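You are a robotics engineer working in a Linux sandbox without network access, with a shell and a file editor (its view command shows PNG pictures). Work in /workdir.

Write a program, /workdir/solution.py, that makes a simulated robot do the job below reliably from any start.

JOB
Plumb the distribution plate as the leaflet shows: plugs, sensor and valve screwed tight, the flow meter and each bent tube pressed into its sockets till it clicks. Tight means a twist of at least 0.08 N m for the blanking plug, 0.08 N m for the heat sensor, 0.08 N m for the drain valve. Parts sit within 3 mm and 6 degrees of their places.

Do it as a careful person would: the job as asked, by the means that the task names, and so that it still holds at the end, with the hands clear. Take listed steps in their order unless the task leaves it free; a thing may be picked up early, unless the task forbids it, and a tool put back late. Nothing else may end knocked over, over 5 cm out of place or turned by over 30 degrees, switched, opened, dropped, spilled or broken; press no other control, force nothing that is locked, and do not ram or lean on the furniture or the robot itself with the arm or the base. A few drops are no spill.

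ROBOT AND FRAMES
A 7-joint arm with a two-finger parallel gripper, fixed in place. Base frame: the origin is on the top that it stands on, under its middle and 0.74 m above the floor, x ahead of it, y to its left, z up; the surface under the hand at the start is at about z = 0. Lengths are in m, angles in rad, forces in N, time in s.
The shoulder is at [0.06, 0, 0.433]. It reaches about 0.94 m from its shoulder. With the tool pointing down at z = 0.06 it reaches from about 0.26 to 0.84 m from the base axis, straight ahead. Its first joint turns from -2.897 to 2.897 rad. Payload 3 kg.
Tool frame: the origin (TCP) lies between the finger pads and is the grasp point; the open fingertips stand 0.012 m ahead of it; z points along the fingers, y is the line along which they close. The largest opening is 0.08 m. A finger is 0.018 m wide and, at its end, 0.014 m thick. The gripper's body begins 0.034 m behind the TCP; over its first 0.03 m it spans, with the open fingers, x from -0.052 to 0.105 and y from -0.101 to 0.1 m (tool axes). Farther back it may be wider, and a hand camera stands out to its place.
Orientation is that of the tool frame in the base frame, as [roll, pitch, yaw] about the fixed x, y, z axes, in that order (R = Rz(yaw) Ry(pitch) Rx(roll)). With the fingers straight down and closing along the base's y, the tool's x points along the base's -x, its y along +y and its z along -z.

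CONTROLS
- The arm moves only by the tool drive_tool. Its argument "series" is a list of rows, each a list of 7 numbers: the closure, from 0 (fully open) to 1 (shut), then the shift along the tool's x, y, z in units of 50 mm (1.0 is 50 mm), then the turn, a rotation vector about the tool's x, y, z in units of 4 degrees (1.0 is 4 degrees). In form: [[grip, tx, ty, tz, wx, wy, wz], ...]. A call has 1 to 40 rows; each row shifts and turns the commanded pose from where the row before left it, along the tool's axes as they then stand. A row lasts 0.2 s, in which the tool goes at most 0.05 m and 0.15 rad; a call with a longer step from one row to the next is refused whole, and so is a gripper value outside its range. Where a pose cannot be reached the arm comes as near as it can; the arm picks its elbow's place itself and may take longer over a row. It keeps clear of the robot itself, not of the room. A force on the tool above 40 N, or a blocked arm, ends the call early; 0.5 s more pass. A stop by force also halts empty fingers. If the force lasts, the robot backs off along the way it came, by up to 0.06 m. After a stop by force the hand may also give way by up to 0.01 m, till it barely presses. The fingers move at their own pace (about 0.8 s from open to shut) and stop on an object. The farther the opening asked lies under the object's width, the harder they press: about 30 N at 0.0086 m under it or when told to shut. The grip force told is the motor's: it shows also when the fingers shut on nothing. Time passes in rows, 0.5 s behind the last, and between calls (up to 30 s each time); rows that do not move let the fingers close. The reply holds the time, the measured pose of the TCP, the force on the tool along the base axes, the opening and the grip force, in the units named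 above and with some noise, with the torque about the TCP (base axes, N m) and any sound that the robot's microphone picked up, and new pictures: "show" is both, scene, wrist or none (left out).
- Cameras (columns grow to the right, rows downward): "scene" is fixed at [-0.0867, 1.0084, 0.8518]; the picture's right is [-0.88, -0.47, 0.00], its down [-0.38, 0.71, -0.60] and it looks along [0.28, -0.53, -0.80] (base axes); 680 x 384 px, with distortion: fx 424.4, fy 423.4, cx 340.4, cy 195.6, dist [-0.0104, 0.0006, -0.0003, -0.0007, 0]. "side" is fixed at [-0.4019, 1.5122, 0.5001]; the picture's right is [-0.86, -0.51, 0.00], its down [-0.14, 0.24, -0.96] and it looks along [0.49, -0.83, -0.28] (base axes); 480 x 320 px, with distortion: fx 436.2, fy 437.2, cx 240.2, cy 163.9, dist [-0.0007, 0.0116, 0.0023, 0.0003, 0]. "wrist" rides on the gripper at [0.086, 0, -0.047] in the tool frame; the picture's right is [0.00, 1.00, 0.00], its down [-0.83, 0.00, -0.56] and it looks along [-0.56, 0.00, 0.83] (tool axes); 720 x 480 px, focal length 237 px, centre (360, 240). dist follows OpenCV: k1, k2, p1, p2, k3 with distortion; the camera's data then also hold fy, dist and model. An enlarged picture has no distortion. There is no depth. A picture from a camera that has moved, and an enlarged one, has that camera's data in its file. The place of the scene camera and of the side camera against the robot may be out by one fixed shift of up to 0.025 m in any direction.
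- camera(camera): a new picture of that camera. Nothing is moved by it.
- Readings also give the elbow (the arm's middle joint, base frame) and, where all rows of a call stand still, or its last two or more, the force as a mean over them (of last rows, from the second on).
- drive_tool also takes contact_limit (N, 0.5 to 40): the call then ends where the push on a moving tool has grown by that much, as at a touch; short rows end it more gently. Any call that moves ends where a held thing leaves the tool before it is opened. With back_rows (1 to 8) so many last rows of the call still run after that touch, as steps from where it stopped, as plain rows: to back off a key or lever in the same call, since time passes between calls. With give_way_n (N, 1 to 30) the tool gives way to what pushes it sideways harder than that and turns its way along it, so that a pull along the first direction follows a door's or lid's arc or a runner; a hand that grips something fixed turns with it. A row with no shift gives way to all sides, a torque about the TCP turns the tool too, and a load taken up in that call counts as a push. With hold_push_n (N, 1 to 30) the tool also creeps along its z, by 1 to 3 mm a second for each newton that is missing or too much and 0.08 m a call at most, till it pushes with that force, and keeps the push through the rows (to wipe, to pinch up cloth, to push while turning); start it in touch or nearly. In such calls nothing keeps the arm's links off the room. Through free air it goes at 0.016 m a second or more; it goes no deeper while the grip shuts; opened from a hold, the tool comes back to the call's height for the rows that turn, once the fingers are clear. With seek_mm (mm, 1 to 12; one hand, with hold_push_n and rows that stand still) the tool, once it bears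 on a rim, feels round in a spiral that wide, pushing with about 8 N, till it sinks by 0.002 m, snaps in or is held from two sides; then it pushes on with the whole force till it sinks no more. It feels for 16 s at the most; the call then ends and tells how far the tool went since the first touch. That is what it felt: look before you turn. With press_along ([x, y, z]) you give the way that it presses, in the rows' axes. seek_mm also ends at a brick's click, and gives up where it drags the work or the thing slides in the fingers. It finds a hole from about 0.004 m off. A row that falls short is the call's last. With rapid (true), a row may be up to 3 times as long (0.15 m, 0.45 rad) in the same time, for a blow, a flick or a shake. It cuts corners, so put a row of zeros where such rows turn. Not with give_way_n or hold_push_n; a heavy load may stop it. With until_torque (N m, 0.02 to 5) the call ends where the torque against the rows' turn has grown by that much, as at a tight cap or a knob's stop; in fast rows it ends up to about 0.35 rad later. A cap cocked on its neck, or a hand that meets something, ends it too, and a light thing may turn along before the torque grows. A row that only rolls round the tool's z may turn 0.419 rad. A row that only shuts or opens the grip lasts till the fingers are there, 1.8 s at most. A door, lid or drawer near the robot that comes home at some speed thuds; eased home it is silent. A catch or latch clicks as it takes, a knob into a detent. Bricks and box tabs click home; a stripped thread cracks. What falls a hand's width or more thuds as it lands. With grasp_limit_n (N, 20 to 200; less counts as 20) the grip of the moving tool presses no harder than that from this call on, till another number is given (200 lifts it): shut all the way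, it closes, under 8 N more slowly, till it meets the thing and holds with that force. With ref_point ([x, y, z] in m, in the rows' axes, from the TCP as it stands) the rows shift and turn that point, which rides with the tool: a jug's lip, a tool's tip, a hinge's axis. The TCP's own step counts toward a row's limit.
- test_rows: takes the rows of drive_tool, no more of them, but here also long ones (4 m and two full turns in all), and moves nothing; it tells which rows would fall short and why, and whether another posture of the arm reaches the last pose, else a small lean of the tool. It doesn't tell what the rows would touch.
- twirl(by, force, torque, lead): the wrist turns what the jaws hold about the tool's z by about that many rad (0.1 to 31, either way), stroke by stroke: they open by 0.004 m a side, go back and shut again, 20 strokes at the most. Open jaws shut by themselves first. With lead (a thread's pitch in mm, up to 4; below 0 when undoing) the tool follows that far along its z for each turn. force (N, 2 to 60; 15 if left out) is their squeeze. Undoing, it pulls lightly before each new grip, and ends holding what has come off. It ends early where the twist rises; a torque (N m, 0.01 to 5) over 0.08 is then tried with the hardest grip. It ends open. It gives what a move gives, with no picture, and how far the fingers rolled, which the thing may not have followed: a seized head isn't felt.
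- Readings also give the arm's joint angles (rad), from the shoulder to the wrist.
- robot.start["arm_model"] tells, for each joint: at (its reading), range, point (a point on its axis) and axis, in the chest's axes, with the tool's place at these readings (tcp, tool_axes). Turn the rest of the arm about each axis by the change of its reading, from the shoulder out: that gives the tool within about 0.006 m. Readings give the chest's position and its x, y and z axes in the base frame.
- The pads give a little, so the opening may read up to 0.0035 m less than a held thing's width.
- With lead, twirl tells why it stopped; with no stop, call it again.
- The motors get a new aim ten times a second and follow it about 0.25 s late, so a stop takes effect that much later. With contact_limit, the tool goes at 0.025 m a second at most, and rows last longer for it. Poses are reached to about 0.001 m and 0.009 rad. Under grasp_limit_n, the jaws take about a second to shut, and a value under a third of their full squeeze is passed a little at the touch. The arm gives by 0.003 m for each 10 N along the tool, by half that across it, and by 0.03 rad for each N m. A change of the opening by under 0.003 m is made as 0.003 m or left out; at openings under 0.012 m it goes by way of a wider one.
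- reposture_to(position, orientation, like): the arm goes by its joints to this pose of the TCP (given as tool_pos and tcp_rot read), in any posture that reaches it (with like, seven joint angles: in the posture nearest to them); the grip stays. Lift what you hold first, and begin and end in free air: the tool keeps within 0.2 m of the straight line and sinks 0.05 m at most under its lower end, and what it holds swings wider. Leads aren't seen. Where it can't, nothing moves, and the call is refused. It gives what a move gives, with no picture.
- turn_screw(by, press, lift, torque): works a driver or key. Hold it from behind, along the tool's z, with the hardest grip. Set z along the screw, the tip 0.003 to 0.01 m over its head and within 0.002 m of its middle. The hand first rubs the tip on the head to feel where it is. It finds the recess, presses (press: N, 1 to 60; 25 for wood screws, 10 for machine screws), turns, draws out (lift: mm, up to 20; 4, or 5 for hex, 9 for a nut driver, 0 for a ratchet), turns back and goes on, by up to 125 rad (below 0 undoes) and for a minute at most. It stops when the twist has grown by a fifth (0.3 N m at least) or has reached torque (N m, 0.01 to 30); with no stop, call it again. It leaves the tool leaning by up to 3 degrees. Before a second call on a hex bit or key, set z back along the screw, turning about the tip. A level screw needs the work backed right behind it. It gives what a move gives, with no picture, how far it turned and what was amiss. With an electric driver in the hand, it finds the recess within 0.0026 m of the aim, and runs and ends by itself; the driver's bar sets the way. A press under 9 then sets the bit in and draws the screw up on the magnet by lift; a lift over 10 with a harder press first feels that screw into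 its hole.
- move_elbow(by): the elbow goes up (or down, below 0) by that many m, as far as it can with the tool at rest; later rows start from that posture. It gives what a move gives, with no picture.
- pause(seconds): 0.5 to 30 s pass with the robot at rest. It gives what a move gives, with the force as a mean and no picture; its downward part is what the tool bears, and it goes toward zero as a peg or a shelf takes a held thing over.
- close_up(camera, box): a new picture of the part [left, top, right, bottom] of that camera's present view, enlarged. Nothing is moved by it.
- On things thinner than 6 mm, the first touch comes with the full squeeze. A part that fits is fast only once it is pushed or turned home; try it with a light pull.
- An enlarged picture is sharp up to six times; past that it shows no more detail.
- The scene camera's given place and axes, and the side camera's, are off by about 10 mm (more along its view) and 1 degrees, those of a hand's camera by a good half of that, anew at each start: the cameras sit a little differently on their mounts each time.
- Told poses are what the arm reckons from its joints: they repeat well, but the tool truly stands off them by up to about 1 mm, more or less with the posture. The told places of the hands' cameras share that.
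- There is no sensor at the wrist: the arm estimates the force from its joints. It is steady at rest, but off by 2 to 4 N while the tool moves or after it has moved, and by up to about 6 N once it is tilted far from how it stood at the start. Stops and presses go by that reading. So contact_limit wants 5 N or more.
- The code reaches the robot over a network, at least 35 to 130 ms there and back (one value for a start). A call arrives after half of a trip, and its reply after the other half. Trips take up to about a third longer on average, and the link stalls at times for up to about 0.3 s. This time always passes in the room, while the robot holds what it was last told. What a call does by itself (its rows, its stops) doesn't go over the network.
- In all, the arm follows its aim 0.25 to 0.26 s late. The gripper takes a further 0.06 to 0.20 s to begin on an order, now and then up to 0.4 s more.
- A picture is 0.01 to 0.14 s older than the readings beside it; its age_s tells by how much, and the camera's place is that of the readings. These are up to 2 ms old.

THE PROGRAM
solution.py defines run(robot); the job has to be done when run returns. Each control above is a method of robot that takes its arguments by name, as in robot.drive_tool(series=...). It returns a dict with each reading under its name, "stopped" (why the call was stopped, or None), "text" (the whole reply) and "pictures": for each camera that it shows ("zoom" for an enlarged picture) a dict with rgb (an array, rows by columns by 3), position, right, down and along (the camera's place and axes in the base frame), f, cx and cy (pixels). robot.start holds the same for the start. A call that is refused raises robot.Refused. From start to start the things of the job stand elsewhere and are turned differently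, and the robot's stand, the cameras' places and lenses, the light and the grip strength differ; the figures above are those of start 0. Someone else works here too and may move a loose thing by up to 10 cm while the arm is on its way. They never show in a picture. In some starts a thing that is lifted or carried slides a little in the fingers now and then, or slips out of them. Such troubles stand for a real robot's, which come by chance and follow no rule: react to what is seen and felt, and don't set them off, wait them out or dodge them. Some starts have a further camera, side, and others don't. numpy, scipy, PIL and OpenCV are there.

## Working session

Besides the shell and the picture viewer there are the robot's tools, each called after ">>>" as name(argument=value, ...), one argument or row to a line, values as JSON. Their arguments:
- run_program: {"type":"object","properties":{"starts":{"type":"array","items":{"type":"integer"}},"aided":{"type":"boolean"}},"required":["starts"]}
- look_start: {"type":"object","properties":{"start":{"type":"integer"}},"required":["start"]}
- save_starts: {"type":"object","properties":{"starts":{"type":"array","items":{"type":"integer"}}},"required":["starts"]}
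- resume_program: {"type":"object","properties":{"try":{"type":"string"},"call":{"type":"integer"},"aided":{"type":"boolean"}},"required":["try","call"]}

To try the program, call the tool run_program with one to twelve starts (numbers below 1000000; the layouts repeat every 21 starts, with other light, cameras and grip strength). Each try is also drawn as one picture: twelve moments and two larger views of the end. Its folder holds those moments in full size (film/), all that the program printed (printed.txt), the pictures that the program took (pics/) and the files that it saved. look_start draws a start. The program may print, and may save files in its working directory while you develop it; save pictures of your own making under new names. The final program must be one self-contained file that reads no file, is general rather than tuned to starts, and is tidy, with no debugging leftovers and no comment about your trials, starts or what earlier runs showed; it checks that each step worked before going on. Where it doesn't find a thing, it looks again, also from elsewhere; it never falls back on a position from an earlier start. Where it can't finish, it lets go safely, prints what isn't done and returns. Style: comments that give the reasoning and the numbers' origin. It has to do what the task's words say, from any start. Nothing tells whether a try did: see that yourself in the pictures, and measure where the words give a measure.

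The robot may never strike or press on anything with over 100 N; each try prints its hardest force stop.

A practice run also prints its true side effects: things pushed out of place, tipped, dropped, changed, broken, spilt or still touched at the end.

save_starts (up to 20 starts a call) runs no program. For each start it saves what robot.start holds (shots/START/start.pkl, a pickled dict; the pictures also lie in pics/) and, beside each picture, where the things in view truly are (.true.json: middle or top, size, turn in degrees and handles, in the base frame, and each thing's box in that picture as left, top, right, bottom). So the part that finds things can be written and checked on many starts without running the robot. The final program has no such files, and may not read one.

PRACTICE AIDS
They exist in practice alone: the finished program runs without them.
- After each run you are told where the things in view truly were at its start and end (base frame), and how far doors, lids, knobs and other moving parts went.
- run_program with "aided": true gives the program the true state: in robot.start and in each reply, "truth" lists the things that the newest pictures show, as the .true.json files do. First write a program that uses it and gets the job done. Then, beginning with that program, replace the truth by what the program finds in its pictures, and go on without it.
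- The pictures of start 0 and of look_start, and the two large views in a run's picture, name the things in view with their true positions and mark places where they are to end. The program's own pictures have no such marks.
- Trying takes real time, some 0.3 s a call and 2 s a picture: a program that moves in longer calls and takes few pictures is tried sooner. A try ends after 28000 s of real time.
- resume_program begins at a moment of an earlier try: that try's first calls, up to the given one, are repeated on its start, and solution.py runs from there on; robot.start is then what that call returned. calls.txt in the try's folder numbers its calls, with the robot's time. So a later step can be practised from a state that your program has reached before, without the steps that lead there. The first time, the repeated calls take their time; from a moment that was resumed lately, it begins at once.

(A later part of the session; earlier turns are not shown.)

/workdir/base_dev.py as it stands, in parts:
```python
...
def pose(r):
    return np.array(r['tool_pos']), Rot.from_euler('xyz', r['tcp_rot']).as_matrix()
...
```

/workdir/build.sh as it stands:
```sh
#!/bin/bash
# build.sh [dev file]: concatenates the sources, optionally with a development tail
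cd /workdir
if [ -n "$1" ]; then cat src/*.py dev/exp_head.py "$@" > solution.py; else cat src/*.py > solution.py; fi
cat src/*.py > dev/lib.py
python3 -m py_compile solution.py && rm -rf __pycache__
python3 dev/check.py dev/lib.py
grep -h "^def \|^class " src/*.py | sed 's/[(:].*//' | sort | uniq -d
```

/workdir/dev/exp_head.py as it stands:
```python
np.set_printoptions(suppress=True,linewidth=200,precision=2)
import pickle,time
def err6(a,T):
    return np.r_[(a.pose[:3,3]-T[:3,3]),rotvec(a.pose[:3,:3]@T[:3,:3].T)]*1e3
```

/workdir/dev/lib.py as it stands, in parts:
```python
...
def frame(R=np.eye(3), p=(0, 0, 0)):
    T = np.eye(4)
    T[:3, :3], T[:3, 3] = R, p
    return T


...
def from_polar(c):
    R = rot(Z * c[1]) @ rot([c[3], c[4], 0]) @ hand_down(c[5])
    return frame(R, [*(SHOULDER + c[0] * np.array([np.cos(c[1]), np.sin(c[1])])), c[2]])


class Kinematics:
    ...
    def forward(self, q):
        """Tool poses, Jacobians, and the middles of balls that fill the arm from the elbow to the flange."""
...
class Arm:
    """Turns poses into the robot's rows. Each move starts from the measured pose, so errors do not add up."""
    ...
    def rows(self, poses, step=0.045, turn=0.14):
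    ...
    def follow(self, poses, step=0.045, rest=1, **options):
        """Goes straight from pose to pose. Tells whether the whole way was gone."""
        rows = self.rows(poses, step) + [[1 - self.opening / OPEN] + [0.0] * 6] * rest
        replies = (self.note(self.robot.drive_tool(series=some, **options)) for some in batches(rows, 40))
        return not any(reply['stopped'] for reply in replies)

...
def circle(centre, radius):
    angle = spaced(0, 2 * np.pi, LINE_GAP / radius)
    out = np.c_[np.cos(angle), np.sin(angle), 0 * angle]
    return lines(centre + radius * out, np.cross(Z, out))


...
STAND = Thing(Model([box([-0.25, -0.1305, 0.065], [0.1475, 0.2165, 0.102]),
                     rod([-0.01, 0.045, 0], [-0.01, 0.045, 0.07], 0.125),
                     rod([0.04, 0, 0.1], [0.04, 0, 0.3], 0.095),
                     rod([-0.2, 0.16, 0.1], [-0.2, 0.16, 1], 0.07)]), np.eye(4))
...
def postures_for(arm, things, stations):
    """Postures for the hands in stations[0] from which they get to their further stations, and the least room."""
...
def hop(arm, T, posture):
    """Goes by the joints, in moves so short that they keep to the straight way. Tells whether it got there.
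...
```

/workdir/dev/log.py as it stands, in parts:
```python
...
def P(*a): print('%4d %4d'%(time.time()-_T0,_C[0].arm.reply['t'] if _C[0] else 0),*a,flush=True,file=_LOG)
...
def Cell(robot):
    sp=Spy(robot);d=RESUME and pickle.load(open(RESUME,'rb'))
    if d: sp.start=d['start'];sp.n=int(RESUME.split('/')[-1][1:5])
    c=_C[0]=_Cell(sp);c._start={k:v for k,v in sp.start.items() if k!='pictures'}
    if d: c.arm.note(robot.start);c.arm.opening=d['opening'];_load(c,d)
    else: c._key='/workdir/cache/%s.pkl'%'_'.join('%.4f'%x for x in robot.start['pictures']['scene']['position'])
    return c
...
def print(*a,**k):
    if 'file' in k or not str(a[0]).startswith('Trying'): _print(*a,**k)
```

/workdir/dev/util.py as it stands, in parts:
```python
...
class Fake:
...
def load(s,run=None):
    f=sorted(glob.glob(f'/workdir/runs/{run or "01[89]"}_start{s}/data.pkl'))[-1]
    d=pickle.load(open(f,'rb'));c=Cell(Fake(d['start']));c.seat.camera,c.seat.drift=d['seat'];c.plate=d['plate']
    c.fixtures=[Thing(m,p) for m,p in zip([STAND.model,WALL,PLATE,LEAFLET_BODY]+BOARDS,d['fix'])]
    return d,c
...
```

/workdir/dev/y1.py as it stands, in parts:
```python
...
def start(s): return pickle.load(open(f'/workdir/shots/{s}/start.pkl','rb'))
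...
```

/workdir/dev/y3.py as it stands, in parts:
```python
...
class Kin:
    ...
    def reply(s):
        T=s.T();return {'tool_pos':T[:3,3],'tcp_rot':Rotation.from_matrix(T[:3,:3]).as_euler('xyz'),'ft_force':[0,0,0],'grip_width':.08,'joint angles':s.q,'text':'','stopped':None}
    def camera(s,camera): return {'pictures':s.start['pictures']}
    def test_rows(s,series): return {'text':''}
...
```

```bash
cd /workdir; cat /tmp/o.py; cat dev/y1.py; cat dev/y3.py; cat dev/log.py; ls runs | tail -12; cat runs/047_start85/log.txt
```

```text
USE_CACHE=False
def run(robot):
    c=Cell(robot);a=c.arm;P(a.posture,a.pose[:3,3])
    def test(name,poses):
        P(name,robot.test_rows(series=a.rows(poses,.03,.14))['text'][:420].replace('\n',' | '))
    T=a.pose;hand=from_polar([0.42, 1.2, 0.34, 0, 0, -1.2])
    test('up.3',[lifted(T,.3)]);test('out',[shifted(T,Y*.2)]);test('fwd',[hand])
    test('up.15 fwd',[lifted(T,.15),lifted(hand,.15)]);test('up.3 fwd',[lifted(T,.3),lifted(hand,.3)]);test('out fwd',[shifted(T,Y*.2),shifted(hand,Y*.1)])
    for cam in 'scene','side':
        try: robot.close_up(camera=cam,box=[380,0,680,220] if cam=='scene' else [200,0,440,180])
        except Exception as e: P(e)
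    r=a.note(robot.move_elbow(by=.2));P('elbow',r['elbow'],a.posture,r['text'][:200].replace('\n',' | '))
    test('fwd',[hand]);robot.camera(camera='scene')
    P(a.follow([lifted(a.pose,.25)]),a.posture,a.pose[:3,3],a.reply['elbow']);robot.camera(camera='scene');robot.camera(camera='side')
    test('fwd',[lifted(hand,.25)])
    P(hop(a,hand,postures_for(a,[STAND],[[hand]])[0][0]),a.posture);robot.camera(camera='side')
import os;os.environ['OMP_NUM_THREADS']=os.environ['OPENBLAS_NUM_THREADS']='1'
from util import *
def start(s): return pickle.load(open(f'/workdir/shots/{s}/start.pkl','rb'))
if __name__=='__main__':
  for s in sorted(int(x) for x in os.listdir('/workdir/shots')):
    st=start(s);a=Arm(Fake(st));pts=np.r_[PALM_SKIN,finger_skin(a.width)]
    print(s,s%21,a.pose[:3,3],polar(a.pose),a.posture,'gap %.3f'%least_gap([STAND],[a.pose],pts,.2)[0],'links %.2f'%links_room(a,[STAND],a.posture[None])[0])
from y1 import *
import lib
class Kin:
    class Refused(Exception): pass
    def __init__(s,st): s.start=st;s.K=Kinematics(st);s.q=np.array(st['joint angles']);s.log=[]
    def T(s): return s.K.forward(s.q[None])[0][0]
    def reply(s):
        T=s.T();return {'tool_pos':T[:3,3],'tcp_rot':Rotation.from_matrix(T[:3,:3]).as_euler('xyz'),'ft_force':[0,0,0],'grip_width':.08,'joint angles':s.q,'text':'','stopped':None}
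    def camera(s,camera): return {'pictures':s.start['pictures']}
    def test_rows(s,series): return {'text':''}
    def drive_tool(s,series,**k):
        T=s.T()
        for r in series:
            T=T@frame(rot(np.array(r[4:])*4*DEG),np.array(r[1:4])*.05);s.q=s.K.solve(T[None],s.q)[0][0]
        s.log.append('r');return s.reply()
    def reposture_to(s,position,orientation,like): s.q=np.array(like);s.log.append('h');return s.reply()
class Done(Exception): pass
def one(s):
    st=start(s);r=Kin(st);c=Cell(r)
    def snap(corners): raise Done
    c.snap_box=snap;l0=links_room(c.arm,[STAND],c.arm.posture[None])[0]
    try: leave_mast(c.arm);l1=links_room(c.arm,[STAND],c.arm.posture[None])[0];c.find_plate()
    except Done: res='ok'
    except Exception as e: res='FAIL %r'%e
    return '%d %s %s links %.2f>%.2f plate %s %d'%(s,res,''.join(r.log),l0,l1,c.plate[:2,3],np.arctan2(c.plate[1,0],c.plate[0,0])/DEG)
if __name__=='__main__':
  for r in pmap(one,sorted(int(x) for x in os.listdir('/workdir/shots'))): print(r,flush=True)

# ---- development logging
_T0=time.time();_C=[None];_PICS=[]
_LOG=open('log.txt','w')
def P(*a): print('%4d %4d'%(time.time()-_T0,_C[0].arm.reply['t'] if _C[0] else 0),*a,flush=True,file=_LOG)
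class Spy:
    def __init__(s,r): s.r=r;s.truth=[];s.Refused=r.Refused;s.start=r.start;s.n=0;s.see(r.start)
    def see(s,r):
        if r.get('truth'): s.truth=r['truth']
    def __getattr__(s,n):
        def f(**k):
            
            try: r=getattr(s.r,n)(**k)
            except s.Refused as e: P('   REFUSED',s.n,n,str(e)[:200]);raise
            s.n+=1;s.see(r)
            if n=='test_rows' and 'fall short' in r['text']: P('   SHORT',s.n,len(k['series']),r['text'][:330].replace('\n',' | '))
            if n=='twirl': s.rolled+=r['fingers rolled']
            if 'seek_mm' in k: P('   SEEK',r.get('the tool went since the first touch'))
            if r.get('stopped') and 'twist at' not in r['stopped']: P('   STOP',s.n,n,r['stopped'].replace('the force on the tool changed by as much as was asked','touch')[:90].split(';')[0],np.array(r.get('tool_pos',0))*1e3,r.get('ft_force'))
            h=[l for l in r['text'].splitlines() if l.startswith('heard')]
            if h and h!=['heard: snap']: P('   SOUND',s.n,h)
            return r
        return f
def _err(k,T):
    tr=[t for t in _C[0].robot.truth if t['name'].replace('bent ','')==k.name]
    if not tr: return ''
    H=[Q for kk,Q in STEPS if kk is k][0][:3,:3];s=k.skin@H.T;cen=put(T,((s.min(0)+s.max(0))/2)@H)
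    t=min(tr,key=lambda t:length(cen-t['centre']));return 'err %s tilt %.1f/%s'%(((cen-t['centre'])*1e3).round(1),lean(T)/DEG,t['tilt'])
def _nm(k): return k.name.split()[k.screwed or k is METER]
def _say(m,part):
    h=part.pose@m.turn@m.grip.hand;e=m.goal@m.grip.hand
    return '%.2f t%d/%d hold %s'%(m.cost,tilt(h)/DEG,tilt(e)/DEG,(m.grip.hold[:3,3]*1e3).round())+(' lean%d'%(lean(m.goal)/DEG) if lean(m.goal)>.1 else '')+(' rough' if m.grip.rough else '')+(' BOLD' if _C[0].caution<1 else '')+''.join(' !'+b.model.name[:6] for b in m.blockers)
def _wrap(name,after=None,before=None):
    g=globals()[name]
    def f(*a,**k):
        if before: before(*a,**k)
        r=g(*a,**k)
        if after: after(r,*a,**k)
        return r
    globals()[name]=f
def _draw(view,items,tag):
    im=view.rgb.copy()
    for model,T,hid in items:
        p,t,w=model.contour(put(inv(T),view.eye))
        if len(p):
            k=~hid(put(T,p),view);p=p[k]
        for a in view.pixels(put(T,p)):
            if abs(a).max()<5000: cv2.circle(im,tuple((a*16).astype(int).tolist()),12,(255,0,255) if model is not PLATE else (255,255,0),-1,cv2.LINE_AA,4)
    cv2.imwrite('o%04d_%s.jpg'%(_C[0].robot.n,tag),im[...,::-1])
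def _keep(tag,**k):
    pickle.dump(k,open('k%04d_%s.pkl'%(_C[0].robot.n,tag),'wb'))
def _things(ts): return [(getattr(t.model,'name',''),t.pose) for t in ts]
_wrap('take_stock',lambda r,c,*a:P('stock',[_nm(p.model) for p in c.loose],'doubt',[_nm(p.model) for p in r if missing(c,p.model)]))
_wrap('strike_off_moved',lambda r,c,v:r and P('STRUCK',[(_nm(p.model),round(s,2),_err(p.model,p.pose)) for s,p in r]))
def _a(r,c,p):
    P('inspect',_nm(p.model),'%.2f'%r[0],put(p.pose,p.model.middle)*1e3,'lean %.0f'%(lean(p.pose)/DEG),_err(p.model,p.pose))
    for i,v in enumerate(r[1]): _draw(v,[(p.model,p.pose,screen(c.things(p)))],'insp%d'%i)
_wrap('inspect',_a)
_wrap('plan_step',lambda r,c,p,pl:P('plan',_nm(p.model),r and _say(r,p),r and in_its_holes(p.model,r.goal,pl)))
_wrap('plan_aside',lambda r,c,p:P('aside',_nm(p.model),r and _say(r,p)))
_wrap('take',lambda r,c,m,s:P('took call',c.robot.n,'w %.1f'%(c.arm.width*1e3),'short',(c.load.pose@m.grip.hand)[:3,3]*1e3))
_wrap('lift_off',lambda r,c:r or P('CAUGHT'))
_fo=fit_outline
def fit_outline(*a,**k):
    r=_fo(*a,**k);who=sys._getframe(1).f_code.co_name
    if who=='last_look': P('  hover',r[1]/(r[2]+1e-9),r[2].round(),(r[0][:3,3]-a[1][:3,3])*1e3);_draw(a[2][-1],[(a[0],r[0],a[3])],'hover')
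    if who=='fitted': _FITS.append(r)
    return r
import sys,os
_FITS=[]
def _b(c,v,w): c._was=c.load.pose.copy();_FITS.clear()
def _a(r,c,vs,w):
    l=c.load;d=inv(l.grip.hold)@l.grip.hand@l.pose@l.grip.hold;i=int(np.argmin([abs(f[0]-l.part.pose).max() for f in _FITS]))
    P('  inhand %.2f #%d'%(r,i),_FITS[i][1]/(_FITS[i][2]+1e-9),_FITS[i][2].round(),'shift',(d[:3,3]*1e3).round(1),'rot',(rotvec(d[:3,:3])/DEG).round(1),_err(l.kind,l.part.pose))
    _keep('hand',views=[pack(v) for v in vs],kind=l.kind.name,grip=tuple(l.grip),was=c._was,now=l.pose,plate=c.plate,truth=c.robot.truth,fitted=_things(c.fitted))
    for j,v in enumerate(vs): _draw(v,[(l.kind,l.part.pose,screen(c.fitted))],'hand%d'%j)
_wrap('fit_in_hand',_a,_b)
def _a(r,c,p,pl):
    c._seen=r
    if VERBOSE: P('  place',(r[1][:3,3]-pl[:3,3])*1e3,rotvec(r[1][:3,:3]@pl[:3,:3].T)/DEG)
_wrap('look_at_place',_a)
_wrap('steer',lambda r,a,l,h,hs:VERBOSE and P('  steer %.2f'%(r*1e3),err6(a,lifted(h,hs[-1])),a.force))
_wrap('bear_down',lambda r,c,z,f,*d:P('  bear',f,r,c.arm.force-z,'z %.1f'%(c.load.part.pose[2,3]*1e3-28.4)))
_wrap('screw_in',lambda r,c:P('  turn',r,(c.arm.reply['stopped'] or '')[:60],'rolled %.1f'%(c.robot.rolled/2/np.pi)),lambda c:setattr(c.robot,'rolled',0))
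def _a(r,c,p,pl):
    P('SEAT',_nm(p.model),np.round(np.array(r)*1e3,1),_err(p.model,pl),'call',c.robot.n)
    for j,v in enumerate(c._seen[0]): _draw(v,[(p.model,c._seen[1],screen(c.things(p)))],'seat%d'%j)
_wrap('heights_over_seat',_a)
def _a(r,arm,goal,posture,things,load,margin):
    if abs(posture[4])>1.6: P('   wrist out',polar(goal),r)
    if not r:
        P('   NOWAY',_C[0].robot.n,polar(arm.pose),polar(goal),arm.posture);_keep('way',pose=arm.pose,posture=arm.posture,goal=goal,width=arm.width,load=load,**_state(_C[0]))
_wrap('cross_over',_a)
_wrap('hop',lambda r,a,T,q:r or P('   NOHOP',_C[0].robot.n,polar(T),q,a.posture))
_wrap('set_down',lambda r,c,g:P('set down, call',c.robot.n))
_wrap('search_round',None,lambda c,p:P('search',_nm(p.model),p.pose[:3,3]));_wrap('search_table',None,lambda c:P('search table'))
_wrap('calibrate_fixed',lambda r,vs,pl:P('scene',None if r is None else ((r[:3,3]-vs[0].eye)*1e3,rotvec(r[:3,:3]@vs[0].pose[:3,:3].T)/DEG)))
def pack(v):
    return dict(rgb=cv2.imencode('.png',v.rgb)[1],f=v.f,cx=v.centre[0]+.5,cy=v.centre[1]+.5,hand=v.hand,opening=v.opening,pose=v.pose)
def _state(c):
    return dict(seat=(c.seat.camera,c.seat.drift),plate=c.plate,fix=[f.pose for f in c.fixtures],loose=_things(c.loose),fitted=_things(c.fitted),opening=c.arm.opening,start=c._start,scene=pack(c.scene),known=c.scene_known)
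_wrap('advance',None,lambda c,*a:_keep('cell',**_state(c)))
def _load(c,d):
    K={k.name:k for k in KINDS};s=d['scene']
    c.seat.camera,c.seat.drift=d['seat'];c.plate=d['plate'];c.scene=View({**s,'rgb':cv2.imdecode(s['rgb'],1)},s['pose']);c.scene_known=d['known']
    c.fixtures=[STAND]+[Thing(m,p) for m,p in zip([WALL,PLATE,LEAFLET_BODY]+BOARDS,d['fix'][1:])]
    c.loose=[Thing(K[n],p) for n,p in d['loose']];c.fitted=[Thing(K[n],p) for n,p in d['fitted']]
_Cell=Cell;RESUME=None;ONLY={};VERBOSE=False;USE_CACHE=True;LIMIT=4200
def Cell(robot):
    sp=Spy(robot);d=RESUME and pickle.load(open(RESUME,'rb'))
    if d: sp.start=d['start'];sp.n=int(RESUME.split('/')[-1][1:5])
    c=_C[0]=_Cell(sp);c._start={k:v for k,v in sp.start.items() if k!='pictures'}
    if d: c.arm.note(robot.start);c.arm.opening=d['opening'];_load(c,d)
    else: c._key='/workdir/cache/%s.pkl'%'_'.join('%.4f'%x for x in robot.start['pictures']['scene']['position'])
    return c
_look=look_over_table
def look_over_table(c):
    if RESUME: return True
    if USE_CACHE and os.path.exists(c._key): _load(c,pickle.load(open(c._key,'rb')));return True
    _look(c)
    try: pickle.dump(_state(c),open(c._key,'wb'))
    except OSError: pass
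    return True
_work=work_on
def work_on(c,kind,place):
    i=int(np.argmin([abs(c.plate@p-place).max() for k,p in STEPS]))
    if ONLY and i not in ONLY or RESUME and any(abs(f.pose[:3,3]-place[:3,3]).max()<1e-3 for f in c.fitted): return True
    return _work(c,kind,place)
_persist=persist
def persist(c,action,tries):
    def f():
        if time.time()-_T0>LIMIT: P('TIMEUP');return True
        try: return action()
        except Exception as e:
            P('EXC call',c.robot.n,e,'|',' '.join([fr.name for fr in traceback.extract_tb(e.__traceback__) if fr.name not in('f','<lambda>')][3:]));raise
    return _persist(c,f,tries)
import traceback
_print=print
def print(*a,**k):
    if 'file' in k or not str(a[0]).startswith('Trying'): _print(*a,**k)
044_start85
044_start87
044_start88
044_start89
044_start90
044_start92
044_start93
046_start1006
046_start18
046_start85
047_start1006
047_start85
   0    0 [ 0.86 -0.88  1.23  2.76  0.98  1.05  1.28] [-0.09  0.32  0.3 ]
   0    0 up.3 every row is in reach
   0    0 out every row is in reach
   1    0 fwd would fall short: row 3, 4, 5, 6, 7, 8, 9, 10, 11 (row 3: the arm would meet the robot's body; short by 0.019 m and 0.0 rad; another posture of the arm reaches the last pose)
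   1    0 up.15 fwd would fall short: row 8, 9, 10, 11, 12, 13, 14, 15, 16, 17 (row 8: the arm would meet the robot's body; short by 0.007 m and 0.0 rad; another posture of the arm reaches the last pose)
   2    0 up.3 fwd would fall short: row 12, 13, 14, 15, 16, 17, 18, 19, 20, 21 (row 12: the arm would meet the robot's body; short by 0.028 m and 0.0 rad; another posture of the arm reaches the last pose)
   3    0 out fwd would fall short: row 11, 12, 13, 14, 15, 16, 17, 18 (row 11: the arm would meet the robot's body; short by 0.009 m and 0.0 rad; another posture of the arm reaches the last pose)
   8    1 elbow [-0.145, -0.121, 0.6569] [ 0.86 -0.88  1.23  2.76  0.98  1.05  1.28] t: 1.7 | tool_pos: [-0.0851, 0.3246, 0.2994] | tcp_rot: [3.142, 0.0, 3.141] | ft_force: [0.0, -0.2, 0.4] | ft_torque: [-0.01, 0.03, 0.02] | grip_width: 0.0799 | gripper_force: 0.1 | joint angles: [0.864, -0.876, 1.
   8    1 fwd would fall short: row 3, 4, 5, 6, 7, 8, 9, 10, 11 (row 3: the arm would meet the robot's body; short by 0.019 m and 0.0 rad; another posture of the arm reaches the last pose)
  12    3 True [ 0.8  -1.04  0.75  2.32  0.63  1.69  1.33] [-0.09  0.32  0.55] [-0.149, -0.1348, 0.6451]
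  15    3 fwd would fall short: row 2, 3, 4, 5, 6, 7, 8, 9, 10, 11 (row 2: the arm would meet the robot's body; short by 0.019 m and 0.0 rad; another posture of the arm reaches the last pose)
  17    3    REFUSED 1 reposture_to it found no way there; nothing moved
  19    3    REFUSED 1 reposture_to it found no way there; nothing moved
  20    3    REFUSED 1 reposture_to it found no way there; nothing moved
  20    3    NOHOP 1 [ 0.42  1.2   0.34  0.    0.   -1.2 ] [ 1.2  -0.25  0.    2.6  -0.    0.79  1.2 ] [ 0.8  -1.04  0.75  2.32  0.63  1.69  1.33]
  20    3 False [ 0.8  -1.04  0.75  2.32  0.63  1.69  1.33]
```

```bash
cd /workdir/dev; cat > /tmp/a.py <<'E'
from y1 import *
for s in 85,1006,18:
    try: st=start(s)
    except Exception as e: print(s,e);continue
    a=Arm(Fake(st));T,J,b=a.joints.forward(a.posture[None]);print(s,a.posture,'\n',b[0].round(3));print(list(st['pictures']))
print(a.joints.low,a.joints.high)
print(a.joints.points,a.joints.axes)
E
PYTHONPATH=. python3 /tmp/a.py; ls ../runs/047_start85 ../runs/047_start85/pics ../runs/047_start1006/pics; cat ../runs/047_start1006/log.txt; cat ../runs/046_start*/log.txt
```

```text
../runs/047_start1006/pics:
000_scene.json
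000_scene.png
000_side.json
000_side.png
000_wrist.json
000_wrist.png
007_zoom.json
007_zoom.png
008_zoom.json
008_zoom.png
011_scene.json
011_scene.png
013_scene.json
013_scene.png
014_side.json
014_side.png
019_side.json
019_side.png

../runs/047_start85:
calls.txt
film
film.png
log.txt
pics
printed.txt
solution.py

../runs/047_start85/pics:
000_scene.json
000_scene.png
000_side.json
000_side.png
000_wrist.json
000_wrist.png
007_zoom.json
007_zoom.png
008_zoom.json
008_zoom.png
011_scene.json
011_scene.png
013_scene.json
013_scene.png
014_side.json
014_side.png
019_side.json
019_side.png
   0    0 [ 0.91 -0.91  1.11  2.73  0.89  1.13  1.32] [-0.08  0.33  0.33]
   0    0 up.3 every row is in reach
   0    0 out every row is in reach
   1    0 fwd would fall short: row 3, 4, 5, 6, 7, 8, 9, 10, 11 (row 3: the arm would meet the robot's body; short by 0.018 m and 0.0 rad; another posture of the arm reaches the last pose)
   2    0 up.15 fwd would fall short: row 7, 8, 9, 10, 11, 12, 13, 14, 15, 16 (row 7: the arm would meet the robot's body; short by 0.009 m and 0.0 rad; another posture of the arm reaches the last pose)
   3    0 up.3 fwd would fall short: row 11, 12, 13, 14, 15, 16, 17, 18, 19, 20, 21 (row 11: the arm would meet the robot's body; short by 0.009 m and 0.0 rad; another posture of the arm reaches the last pose)
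   3    0 out fwd would fall short: row 11, 12, 13, 14, 15, 16, 17 (row 11: the arm would meet the robot's body; short by 0.029 m and 0.0 rad; another posture of the arm reaches the last pose)
   7    1 elbow [-0.1361, -0.1331, 0.6571] [ 0.91 -0.91  1.11  2.73  0.89  1.13  1.32] t: 1.4 | tool_pos: [-0.0836, 0.3253, 0.3331] | tcp_rot: [-3.142, 0.0, -3.142] | ft_force: [-0.1, 0.1, 0.0] | ft_torque: [0.0, 0.0, 0.0] | grip_width: 0.08 | gripper_force: 0.0 | joint angles: [0.913, -0.906, 1.108,
   8    1 fwd would fall short: row 3, 4, 5, 6, 7, 8, 9, 10, 11 (row 3: the arm would meet the robot's body; short by 0.018 m and 0.0 rad; another posture of the arm reaches the last pose)
  12    3 True [ 0.78 -1.01  0.72  2.23  0.6   1.75  1.33] [-0.08  0.33  0.58] [-0.146, -0.126, 0.6532]
  14    3 fwd would fall short: row 2, 3, 4, 5, 6, 7, 8, 9, 10, 11 (row 2: the arm would meet the robot's body; short by 0.017 m and 0.0 rad; another posture of the arm reaches the last pose)
  17    3    REFUSED 1 reposture_to it found no way there; nothing moved
  19    3    REFUSED 1 reposture_to it found no way there; nothing moved
  21    3    REFUSED 1 reposture_to it found no way there; nothing moved
  21    3    NOHOP 1 [ 0.42  1.2   0.34  0.    0.   -1.2 ] [ 1.2  -0.25  0.    2.6   0.    0.79  1.2 ] [ 0.78 -1.01  0.72  2.23  0.6   1.75  1.33]
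  21    3 False [ 0.78 -1.01  0.72  2.23  0.6   1.75  1.33]
   0    0 [ 0.91 -0.91  1.11  2.73  0.89  1.13  1.32] [-0.08  0.33  0.33]
   2    0    REFUSED 0 reposture_to it found no way there; nothing moved
   5    0    REFUSED 0 reposture_to it found no way there; nothing moved
   6    0    REFUSED 0 reposture_to it found no way there; nothing moved
   6    0    NOHOP 0 [ 0.42  1.2   0.34  0.    0.   -1.2 ] [ 1.2  -0.25  0.    2.6   0.    0.79  1.2 ] [ 0.91 -0.91  1.11  2.73  0.89  1.13  1.32]
   8    2 [ 0.45 -1.55  1.23  2.69  1.25  1.71  0.87] [-0.02  0.34  0.33] [ 0.3 -0.5  1.4]
   9    2    NOWAY 2 [ 0.35  1.8   0.33  0.   -0.   -1.8 ] [ 0.44  1.18  0.33  0.    0.   -0.02] [ 0.45 -1.55  1.23  2.69  1.25  1.71  0.87]
  10    2    NOWAY 2 [ 0.35  1.8   0.33  0.   -0.   -1.8 ] [0.42 1.8  0.24 0.   0.   0.79] [ 0.45 -1.55  1.23  2.69  1.25  1.71  0.87]
  10    2    NOWAY 2 [ 0.35  1.8   0.33  0.   -0.   -1.8 ] [0.42 1.18 0.24 0.   0.   0.79] [ 0.45 -1.55  1.23  2.69  1.25  1.71  0.87]
  10    2    NOWAY 2 [ 0.35  1.8   0.33  0.   -0.   -1.8 ] [0.42 1.8  0.38 0.   0.   0.79] [ 0.45 -1.55  1.23  2.69  1.25  1.71  0.87]
  11    2    NOWAY 2 [ 0.35  1.8   0.33  0.   -0.   -1.8 ] [0.42 1.18 0.38 0.   0.   0.79] [ 0.45 -1.55  1.23  2.69  1.25  1.71  0.87]
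  11    2    NOWAY 2 [ 0.35  1.8   0.33  0.   -0.   -1.8 ] [ 0.44  1.18  0.33  0.    0.   -0.02] [ 0.45 -1.55  1.23  2.69  1.25  1.71  0.87]
  11    2    NOWAY 2 [ 0.35  1.8   0.33  0.   -0.   -1.8 ] [0.42 1.8  0.24 0.   0.   0.79] [ 0.45 -1.55  1.23  2.69  1.25  1.71  0.87]
  12    2    NOWAY 2 [ 0.35  1.8   0.33  0.   -0.   -1.8 ] [0.42 1.18 0.24 0.   0.   0.79] [ 0.45 -1.55  1.23  2.69  1.25  1.71  0.87]
  12    2    NOWAY 2 [ 0.35  1.8   0.33  0.   -0.   -1.8 ] [0.42 1.8  0.38 0.   0.   0.79] [ 0.45 -1.55  1.23  2.69  1.25  1.71  0.87]
  12    2    NOWAY 2 [ 0.35  1.8   0.33  0.   -0.   -1.8 ] [0.42 1.18 0.38 0.   0.   0.79] [ 0.45 -1.55  1.23  2.69  1.25  1.71  0.87]
   0    0 [ 1.39 -0.3   0.48  2.57  0.18  0.84  1.73] [-0.07  0.4   0.36]
   3    2 [ 1.23 -0.25 -0.02  2.6  -0.01  0.79  1.2 ] [0.21 0.39 0.34] [-1.5 -0.9 -1.2]
   9    5 plate [0.27 0.46 0.  ] [ 1.19 -0.09 -0.02  2.46 -0.01  0.76  0.03]
   0    0 [ 0.86 -0.88  1.23  2.76  0.98  1.05  1.28] [-0.09  0.32  0.3 ]
   2    0    REFUSED 0 reposture_to it found no way there; nothing moved
   2    0    REFUSED 0 reposture_to it found no way there; nothing moved
   2    0    REFUSED 0 reposture_to it found no way there; nothing moved
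   2    0    NOHOP 0 [ 0.42  1.2   0.34  0.    0.   -1.2 ] [ 1.2  -0.25  0.    2.6  -0.    0.79  1.2 ] [ 0.86 -0.88  1.23  2.76  0.98  1.05  1.28]
   4    2 [ 0.58 -1.3   1.29  2.73  1.21  1.43  0.97] [-0.03  0.34  0.31] [ 0.2 -0.9  0.8]
   6    2    NOWAY 2 [ 0.35  1.84  0.31  0.   -0.   -1.84] [ 0.46  1.2   0.33  0.    0.   -0.02] [ 0.58 -1.3   1.29  2.73  1.21  1.43  0.97]
   6    2    NOWAY 2 [ 0.35  1.84  0.31  0.   -0.   -1.84] [0.42 1.84 0.24 0.   0.   0.79] [ 0.58 -1.3   1.29  2.73  1.21  1.43  0.97]
   6    2    NOWAY 2 [ 0.35  1.84  0.31  0.   -0.   -1.84] [0.42 1.2  0.24 0.   0.   0.79] [ 0.58 -1.3   1.29  2.73  1.21  1.43  0.97]
   7    2    NOWAY 2 [ 0.35  1.84  0.31  0.   -0.   -1.84] [0.42 1.84 0.38 0.   0.   0.79] [ 0.58 -1.3   1.29  2.73  1.21  1.43  0.97]
   7    2    NOWAY 2 [ 0.35  1.84  0.31  0.   -0.   -1.84] [0.42 1.2  0.38 0.   0.   0.79] [ 0.58 -1.3   1.29  2.73  1.21  1.43  0.97]
   7    2    NOWAY 2 [ 0.35  1.84  0.31  0.   -0.   -1.84] [ 0.46  1.2   0.33  0.    0.   -0.02] [ 0.58 -1.3   1.29  2.73  1.21  1.43  0.97]
   8    2    NOWAY 2 [ 0.35  1.84  0.31  0.   -0.   -1.84] [0.42 1.84 0.24 0.   0.   0.79] [ 0.58 -1.3   1.29  2.73  1.21  1.43  0.97]
   8    2    NOWAY 2 [ 0.35  1.84  0.31  0.   -0.   -1.84] [0.42 1.2  0.24 0.   0.   0.79] [ 0.58 -1.3   1.29  2.73  1.21  1.43  0.97]
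   8    2    NOWAY 2 [ 0.35  1.84  0.31  0.   -0.   -1.84] [0.42 1.84 0.38 0.   0.   0.79] [ 0.58 -1.3   1.29  2.73  1.21  1.43  0.97]
   9    2    NOWAY 2 [ 0.35  1.84  0.31  0.   -0.   -1.84] [0.42 1.2  0.38 0.   0.   0.79] [ 0.58 -1.3   1.29  2.73  1.21  1.43  0.97]Traceback (most recent call last):
  File "/tmp/a.py", line 1, in <module>
    from y1 import *
  File "/workdir/dev/y1.py", line 2, in <module>
    from util import *
  File "/workdir/dev/util.py", line 1, in <module>
    from lib import *
  File "/workdir/dev/lib.py", line 17, in <module>
    import cv2
ModuleNotFoundError: No module named 'cv2'
```

View /workdir/pics/m.png

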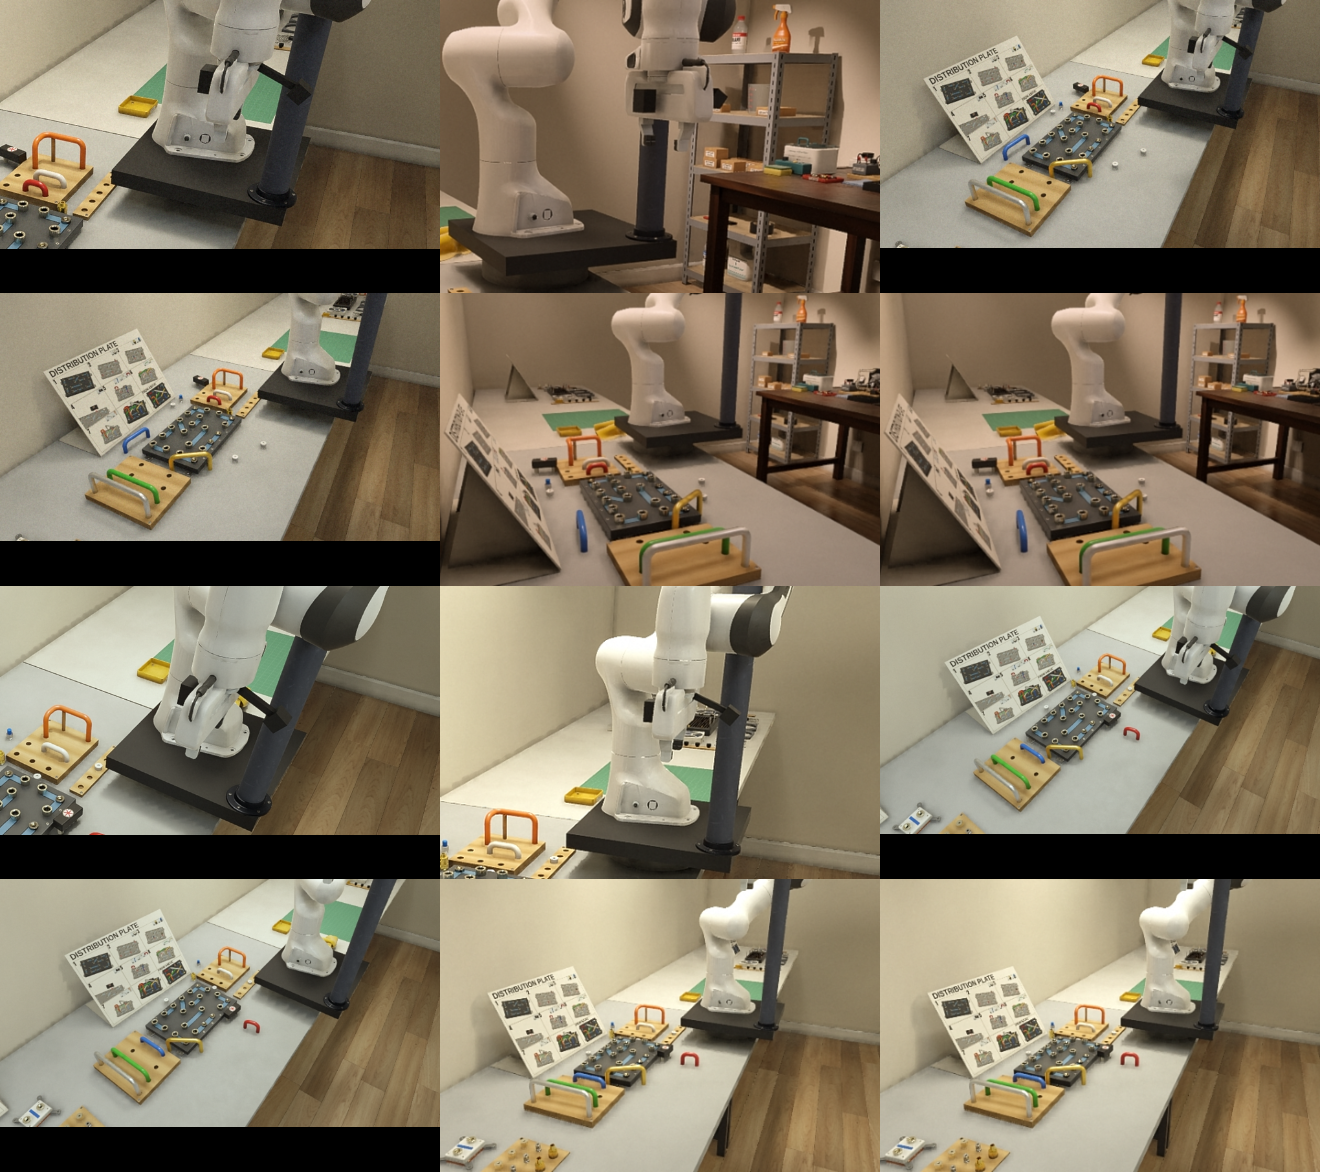

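```bash
cd /workdir/dev; PYTHONPATH=.:$PYTHONPATH python3 /tmp/a.py; grep -n "leave_mast" -B6 -A25 ../src/6*.py ../src/80*.py | head -120
```

```text
85 [ 0.86 -0.88  1.23  2.76  0.98  1.05  1.28] 
 [[-0.14 -0.12  0.66]
 [-0.16  0.07  0.61]
 [-0.18  0.15  0.57]
 [-0.11  0.24  0.51]
 [-0.17  0.26  0.51]
 [-0.09  0.33  0.45]
 [-0.09  0.33  0.54]]
['scene', 'wrist', 'side']
1006 [ 0.91 -0.91  1.11  2.73  0.89  1.13  1.32] 
 [[-0.14 -0.13  0.66]
 [-0.15  0.07  0.62]
 [-0.18  0.15  0.59]
 [-0.11  0.24  0.54]
 [-0.17  0.26  0.54]
 [-0.08  0.33  0.48]
 [-0.08  0.33  0.57]]
['scene', 'wrist', 'side']
18 [ 1.39 -0.3   0.48  2.57  0.18  0.84  1.73] 
 [[ 0.02 -0.02  0.76]
 [-0.03  0.17  0.69]
 [-0.08  0.22  0.64]
 [-0.05  0.32  0.56]
 [-0.12  0.31  0.56]
 [-0.07  0.41  0.51]
 [-0.07  0.41  0.59]]
['scene', 'wrist', 'side']
[-2.86 -1.73 -2.86  0.1  -2.86 -0.58 -3.65] [2.86 1.73 2.86 3.04 2.86 3.12 2.08]
[[ 0.06  0.    0.43]
 [ 0.06  0.    0.43]
 [ 0.04 -0.09  0.73]
 [ 0.02 -0.02  0.76]
 [-0.05  0.32  0.56]
 [-0.05  0.32  0.56]
 [-0.07  0.41  0.46]] [[ 0.    0.    1.  ]
 [-0.98  0.18  0.  ]
 [-0.05 -0.29  0.96]
 [-0.95 -0.28 -0.14]
 [-0.12  0.74 -0.66]
 [-0.99 -0.16  0.  ]
 [-0.    0.   -1.  ]]
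../src/80_work.py-384-            troubled = True
../src/80_work.py-385-            tries -= 4 * isinstance(trouble, DeadEnd)
../src/80_work.py-386-    return False
../src/80_work.py-387-
../src/80_work.py-388-
../src/80_work.py-389-def look_over_table(cell):
../src/80_work.py:390:    leave_mast(cell.arm)
../src/80_work.py-391-    settle_doubts(cell, take_stock(cell, cell.survey()))
../src/80_work.py-392-    return True
../src/80_work.py-393-
../src/80_work.py-394-
../src/80_work.py-395-def work_on(cell, kind, place):
../src/80_work.py-396-    """Finds a part of the kind and advances it by one move. Tells whether it is fitted now."""
../src/80_work.py-397-    find_missing(cell)
../src/80_work.py-398-    parts = [part for part in cell.loose if part.model is kind]
../src/80_work.py-399-    if not parts:
../src/80_work.py-400-        search_table(cell)
../src/80_work.py-401-        return False
../src/80_work.py-402-    part = min(parts, key=lambda part: (not in_its_holes(kind, part.pose, place), part.troubles // 2, lean(part.pose)))
../src/80_work.py-403-    part.troubles += 1
../src/80_work.py-404-    fitted = advance(cell, part, place)
../src/80_work.py-405-    part.troubles -= 1
../src/80_work.py-406-    return fitted
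../src/80_work.py-407-
../src/80_work.py-408-
../src/80_work.py-409-def withdraw(cell):
../src/80_work.py-410-    clear_hand(cell)
../src/80_work.py-411-    cell.arm.follow([lifted(cell.arm.pose, 0.1)])
../src/80_work.py-412-    return True
../src/80_work.py-413-
../src/80_work.py-414-
../src/80_work.py-415-def leave_load(cell):
```

```bash
cd /workdir/dev; cat > /tmp/a.py <<'E'
from y1 import *
import json
ims=[]
for s in 85,1006:
    st=start(s);a=Arm(Fake(st));T,J,b=a.joints.forward(a.posture[None])
    for n in '000_scene','000_side','007_zoom','008_zoom':
        d=json.load(open(f'../runs/047_start{s}/pics/{n}.json'));im=cv2.imread(f'../runs/047_start{s}/pics/{n}.png')
        print(n,{k:d[k] for k in d if k in('position','f','cx','cy')},im.shape)
        if 'zoom' not in n: continue
        def px(p):
            v=np.array(p)-d['position'];z=v@d['along'];return (int(d['cx']+d['f']*(v@d['right'])/z),int(d['cy']+d['f']*(v@d['down'])/z))
        for (x,y),col in ((-.2,.16),(0,0,255)),((-.155,.185),(0,255,0)):
            for z in np.arange(.1,.8,.05): cv2.circle(im,px([x,y,z]),3,col,-1)
        for p in b[0]: cv2.circle(im,px(p),5,(255,0,255),-1)
        cv2.circle(im,px(T[0][:3,3]),5,(255,255,0),-1);cv2.circle(im,px([.06,0,.433]),5,(255,255,0),-1)
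        ims.append(cv2.resize(im,(660,495)))
cv2.imwrite('../pics/m2.png',np.vstack([np.hstack(ims[:2]),np.hstack(ims[2:])]))
E
PYTHONPATH=.:$PYTHONPATH python3 /tmp/a.py
```

```text
000_scene {'position': [-0.2267, 1.1908, 0.661], 'f': 514.8, 'cx': 340.4, 'cy': 195.6} (384, 680, 3)
000_side {'position': [0.5519, 1.3131, 0.3942], 'f': 436.2, 'cx': 240.2, 'cy': 163.9} (320, 480, 3)
007_zoom {'position': [-0.2267, 1.1908, 0.661], 'f': 892.7, 'cx': 71.4, 'cy': 342.1} (385, 680, 3)
008_zoom {'position': [0.5519, 1.3131, 0.3942], 'f': 775.6, 'cx': 98.1, 'cy': 291.4} (320, 480, 3)
000_scene {'position': [-0.2547, 0.997, 0.8165], 'f': 435.9, 'cx': 340.4, 'cy': 195.6} (384, 680, 3)
000_side {'position': [-0.3197, 1.5675, 0.6226], 'f': 436.2, 'cx': 240.2, 'cy': 163.9} (320, 480, 3)
007_zoom {'position': [-0.2547, 0.997, 0.8165], 'f': 754.0, 'cx': 73.0, 'cy': 342.0} (385, 680, 3)
008_zoom {'position': [-0.3197, 1.5675, 0.6226], 'f': 775.6, 'cx': 98.1, 'cy': 291.4} (320, 480, 3)
```

View /workdir/pics/m2.png

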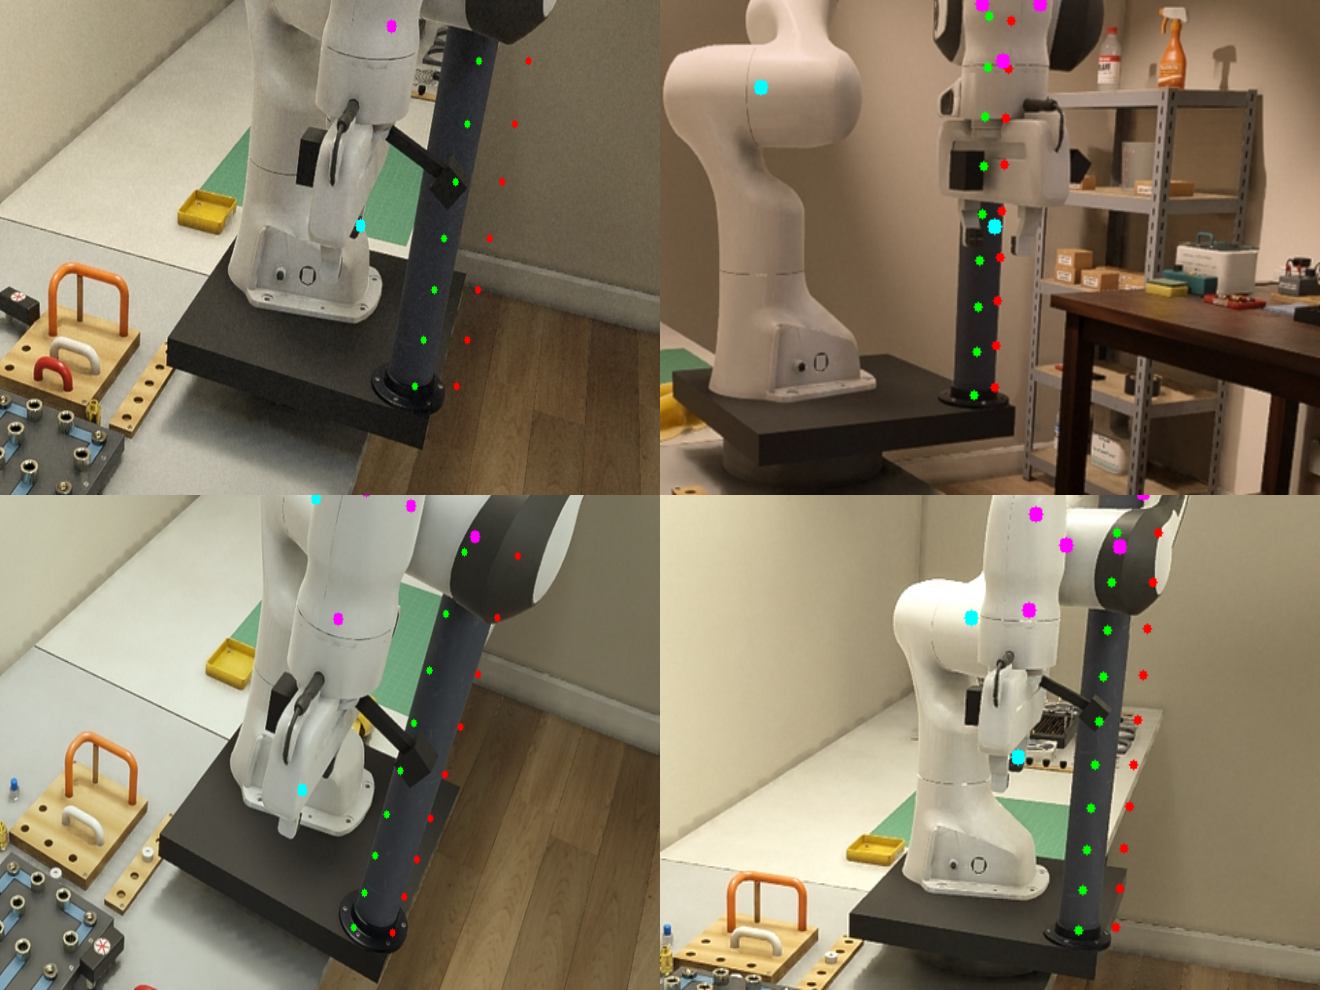

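```bash
cd /workdir; cat > /tmp/o.py <<'E'
USE_CACHE=False
def run(robot):
    c=Cell(robot);a=c.arm;P(a.posture,a.pose[:3,3])
    def test(name,poses):
        P(name,robot.test_rows(series=a.rows(poses,.05,.14))['text'][:420].replace('\n',' | '))
    def at(p): return frame(a.pose[:3,:3],p)
    def st(n): P(n,a.posture,a.pose[:3,3],a.reply['elbow'],a.force,'\n',a.joints.forward(a.posture[None])[2][0].round(2).tolist())
    T=a.pose;hand=from_polar([0.42, 1.2, 0.34, 0, 0, -1.2]);x,y,z=T[:3,3]
    for h in .7,.8,.85: test('up %.2f fwd'%h,[at([x,y,h]),at([.2,.3,h])])
    test('out back',[at([x,.42,z+.1]),at([-.33,.38,z+.2])])
    test('out back in',[at([x,.42,z+.1]),at([-.33,.38,z+.2]),at([-.33,0,.75])])
    P(a.follow([at([x,.42,z+.1])]));st('out')
    P(a.follow([at([-.33,.38,z+.2])]));st('back');robot.camera(camera='scene');robot.camera(camera='side')
    def to(q):
        q=np.array(q,float);r=hop(a,a.joints.forward(q[None])[0][0],q);st(r)
    q=a.posture.copy();q[3]=.8;to(q)
    to([a.posture[0],-.2,a.posture[2],.3,0,1.5,1.2])
    to([1.2,-.2,0,.3,0,1.5,1.2]);robot.camera(camera='wrist')
    P(hop(a,hand,postures_for(a,[STAND],[[hand]])[0][0]));st('end');robot.camera(camera='side')
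E
./build.sh dev/log.py /tmp/o.py
```

```text
(no output)
```

>>> run_program(
  starts=[85,1006],
  aided=true,
)

```text
start 85: the program crashed; ended at 15 s after 14 calls; force stops 1, the hardest at 40 N; side effects: none; picture: runs/048_start85/film.png
truly, at the start (base frame, m): blanking plug middle [0.101, 0.494, 0.008], turned 131.0 degrees; blanking plug middle [0.451, 0.322, 0.008], turned -56.0 degrees; blanking plug middle [0.05, 0.39, 0.008], turned 41.0 degrees; heat sensor middle [0.449, 0.27, 0.014], turned -168.0 degrees; drain valve middle [0.226, 0.284, 0.019], turned -118.0 degrees; flow meter middle [0.439, 0.13, 0.022], turned 166.0 degrees; red bent tube middle [0.31, 0.25, 0.029], turned 0.0 degrees; white bent tube middle [0.3, 0.2, 0.03], turned -45.0 degrees; blue bent tube middle [0.422, 0.57, 0.025], turned -7.0 degrees; gold bent tube middle [0.195, 0.596, 0.037], turned -171.0 degrees; green bent tube middle [0.28, 0.757, 0.04], turned -18.0 degrees; orange bent tube middle [0.316, 0.124, 0.051], turned -90.0 degrees; silver bent tube middle [0.281, 0.804, 0.052], turned 34.0 degrees
truly, at the end (base frame, m): blanking plug middle [0.101, 0.494, 0.008], turned 131.0 degrees; blanking plug middle [0.451, 0.322, 0.008], turned -56.0 degrees; blanking plug middle [0.05, 0.39, 0.008], turned 41.0 degrees; heat sensor middle [0.449, 0.27, 0.014], turned -168.0 degrees; drain valve middle [0.226, 0.284, 0.019], turned -118.0 degrees; flow meter middle [0.439, 0.13, 0.022], turned 166.0 degrees; red bent tube middle [0.31, 0.25, 0.029], turned 0.0 degrees; white bent tube middle [0.3, 0.2, 0.03], turned -45.0 degrees; blue bent tube middle [0.422, 0.57, 0.025], turned -7.0 degrees; gold bent tube middle [0.195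, 0.596, 0.037], turned -171.0 degrees; green bent tube middle [0.28, 0.757, 0.04], turned -18.0 degrees; orange bent tube middle [0.316, 0.124, 0.051], turned -90.0 degrees; silver bent tube middle [0.281, 0.804, 0.052], turned 34.0 degrees
Traceback (most recent call last):
  File "solution.py", line 2725, in run
    P(hop(a,hand,postures_for(a,[STAND],[[hand]])[0][0]));st('end');robot.camera(camera='side')
      ~~~^^^^^^^^^^^^^^^^^^^^^^^^^^^^^^^^^^^^^^^^^^^^^^^
  File "solution.py", line 2603, in f
    r=g(*a,**k)
  File "solution.py", line 1397, in hop
    if arm.reposture(T if share == 1 else arm.joints.forward(stop[None])[0][0], stop):
       ~~~~~~~~~~~~~^^^^^^^^^^^^^^^^^^^^^^^^^^^^^^^^^^^^^^^^^^^^^^^^^^^^^^^^^^^^^^^^^
  File "solution.py", line 284, in reposture
    raise Trouble(f"the arm was stopped: {self.reply['stopped']}")
<run_path>.Trouble: the arm was stopped: the force on the tool passed its limit at 40 N (the readings are from after the stop); the commanded pose is now the measured one

start 1006: the program ran to its end; ended at 20 s after 16 calls; force stops 0; side effects: none; picture: runs/048_start1006/film.png
truly, at the start (base frame, m): blanking plug middle [0.41, 0.456, 0.008], turned 160.0 degrees; blanking plug middle [0.295, 0.284, 0.008], turned -104.0 degrees; blanking plug middle [0.19, 0.17, 0.013], turned 90.0 degrees; heat sensor middle [0.457, 0.19, 0.014], turned -173.0 degrees; drain valve middle [0.41, 0.283, 0.019], turned -156.0 degrees; flow meter middle [0.149, 0.365, 0.021], turned 83.0 degrees; red bent tube middle [0.053, 0.38, 0.025], turned 10.0 degrees; white bent tube middle [0.3, 0.2, 0.03], turned -45.0 degrees; blue bent tube middle [0.28, 0.66, 0.029], turned -90.0 degrees; gold bent tube middle [0.189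, 0.593, 0.037], turned -173.0 degrees; green bent tube middle [0.28, 0.757, 0.04], turned -18.0 degrees; orange bent tube middle [0.316, 0.124, 0.051], turned -90.0 degrees; silver bent tube middle [0.281, 0.804, 0.052], turned 34.0 degrees
truly, at the end (base frame, m): blanking plug middle [0.41, 0.456, 0.008], turned 160.0 degrees; blanking plug middle [0.295, 0.284, 0.008], turned -104.0 degrees; blanking plug middle [0.19, 0.17, 0.013], turned 90.0 degrees; heat sensor middle [0.457, 0.19, 0.014], turned -173.0 degrees; drain valve middle [0.41, 0.283, 0.019], turned -156.0 degrees; flow meter middle [0.149, 0.365, 0.021], turned 83.0 degrees; red bent tube middle [0.053, 0.38, 0.025], turned 10.0 degrees; white bent tube middle [0.3, 0.2, 0.03], turned -45.0 degrees; blue bent tube middle [0.28, 0.66, 0.029], turned -90.0 degrees; gold bent tube middle [0.189, 0.593, 0.037], turned -173.0 degrees; green bent tube middle [0.28, 0.757, 0.04], turned -18.0 degrees; orange bent tube middle [0.316, 0.124, 0.051], turned -90.0 degrees; silver bent tube middle [0.281, 0.804, 0.052], turned 34.0 degrees; leaflet middle [0.558, 0.457, 0.133], turned -94.0 degrees
```

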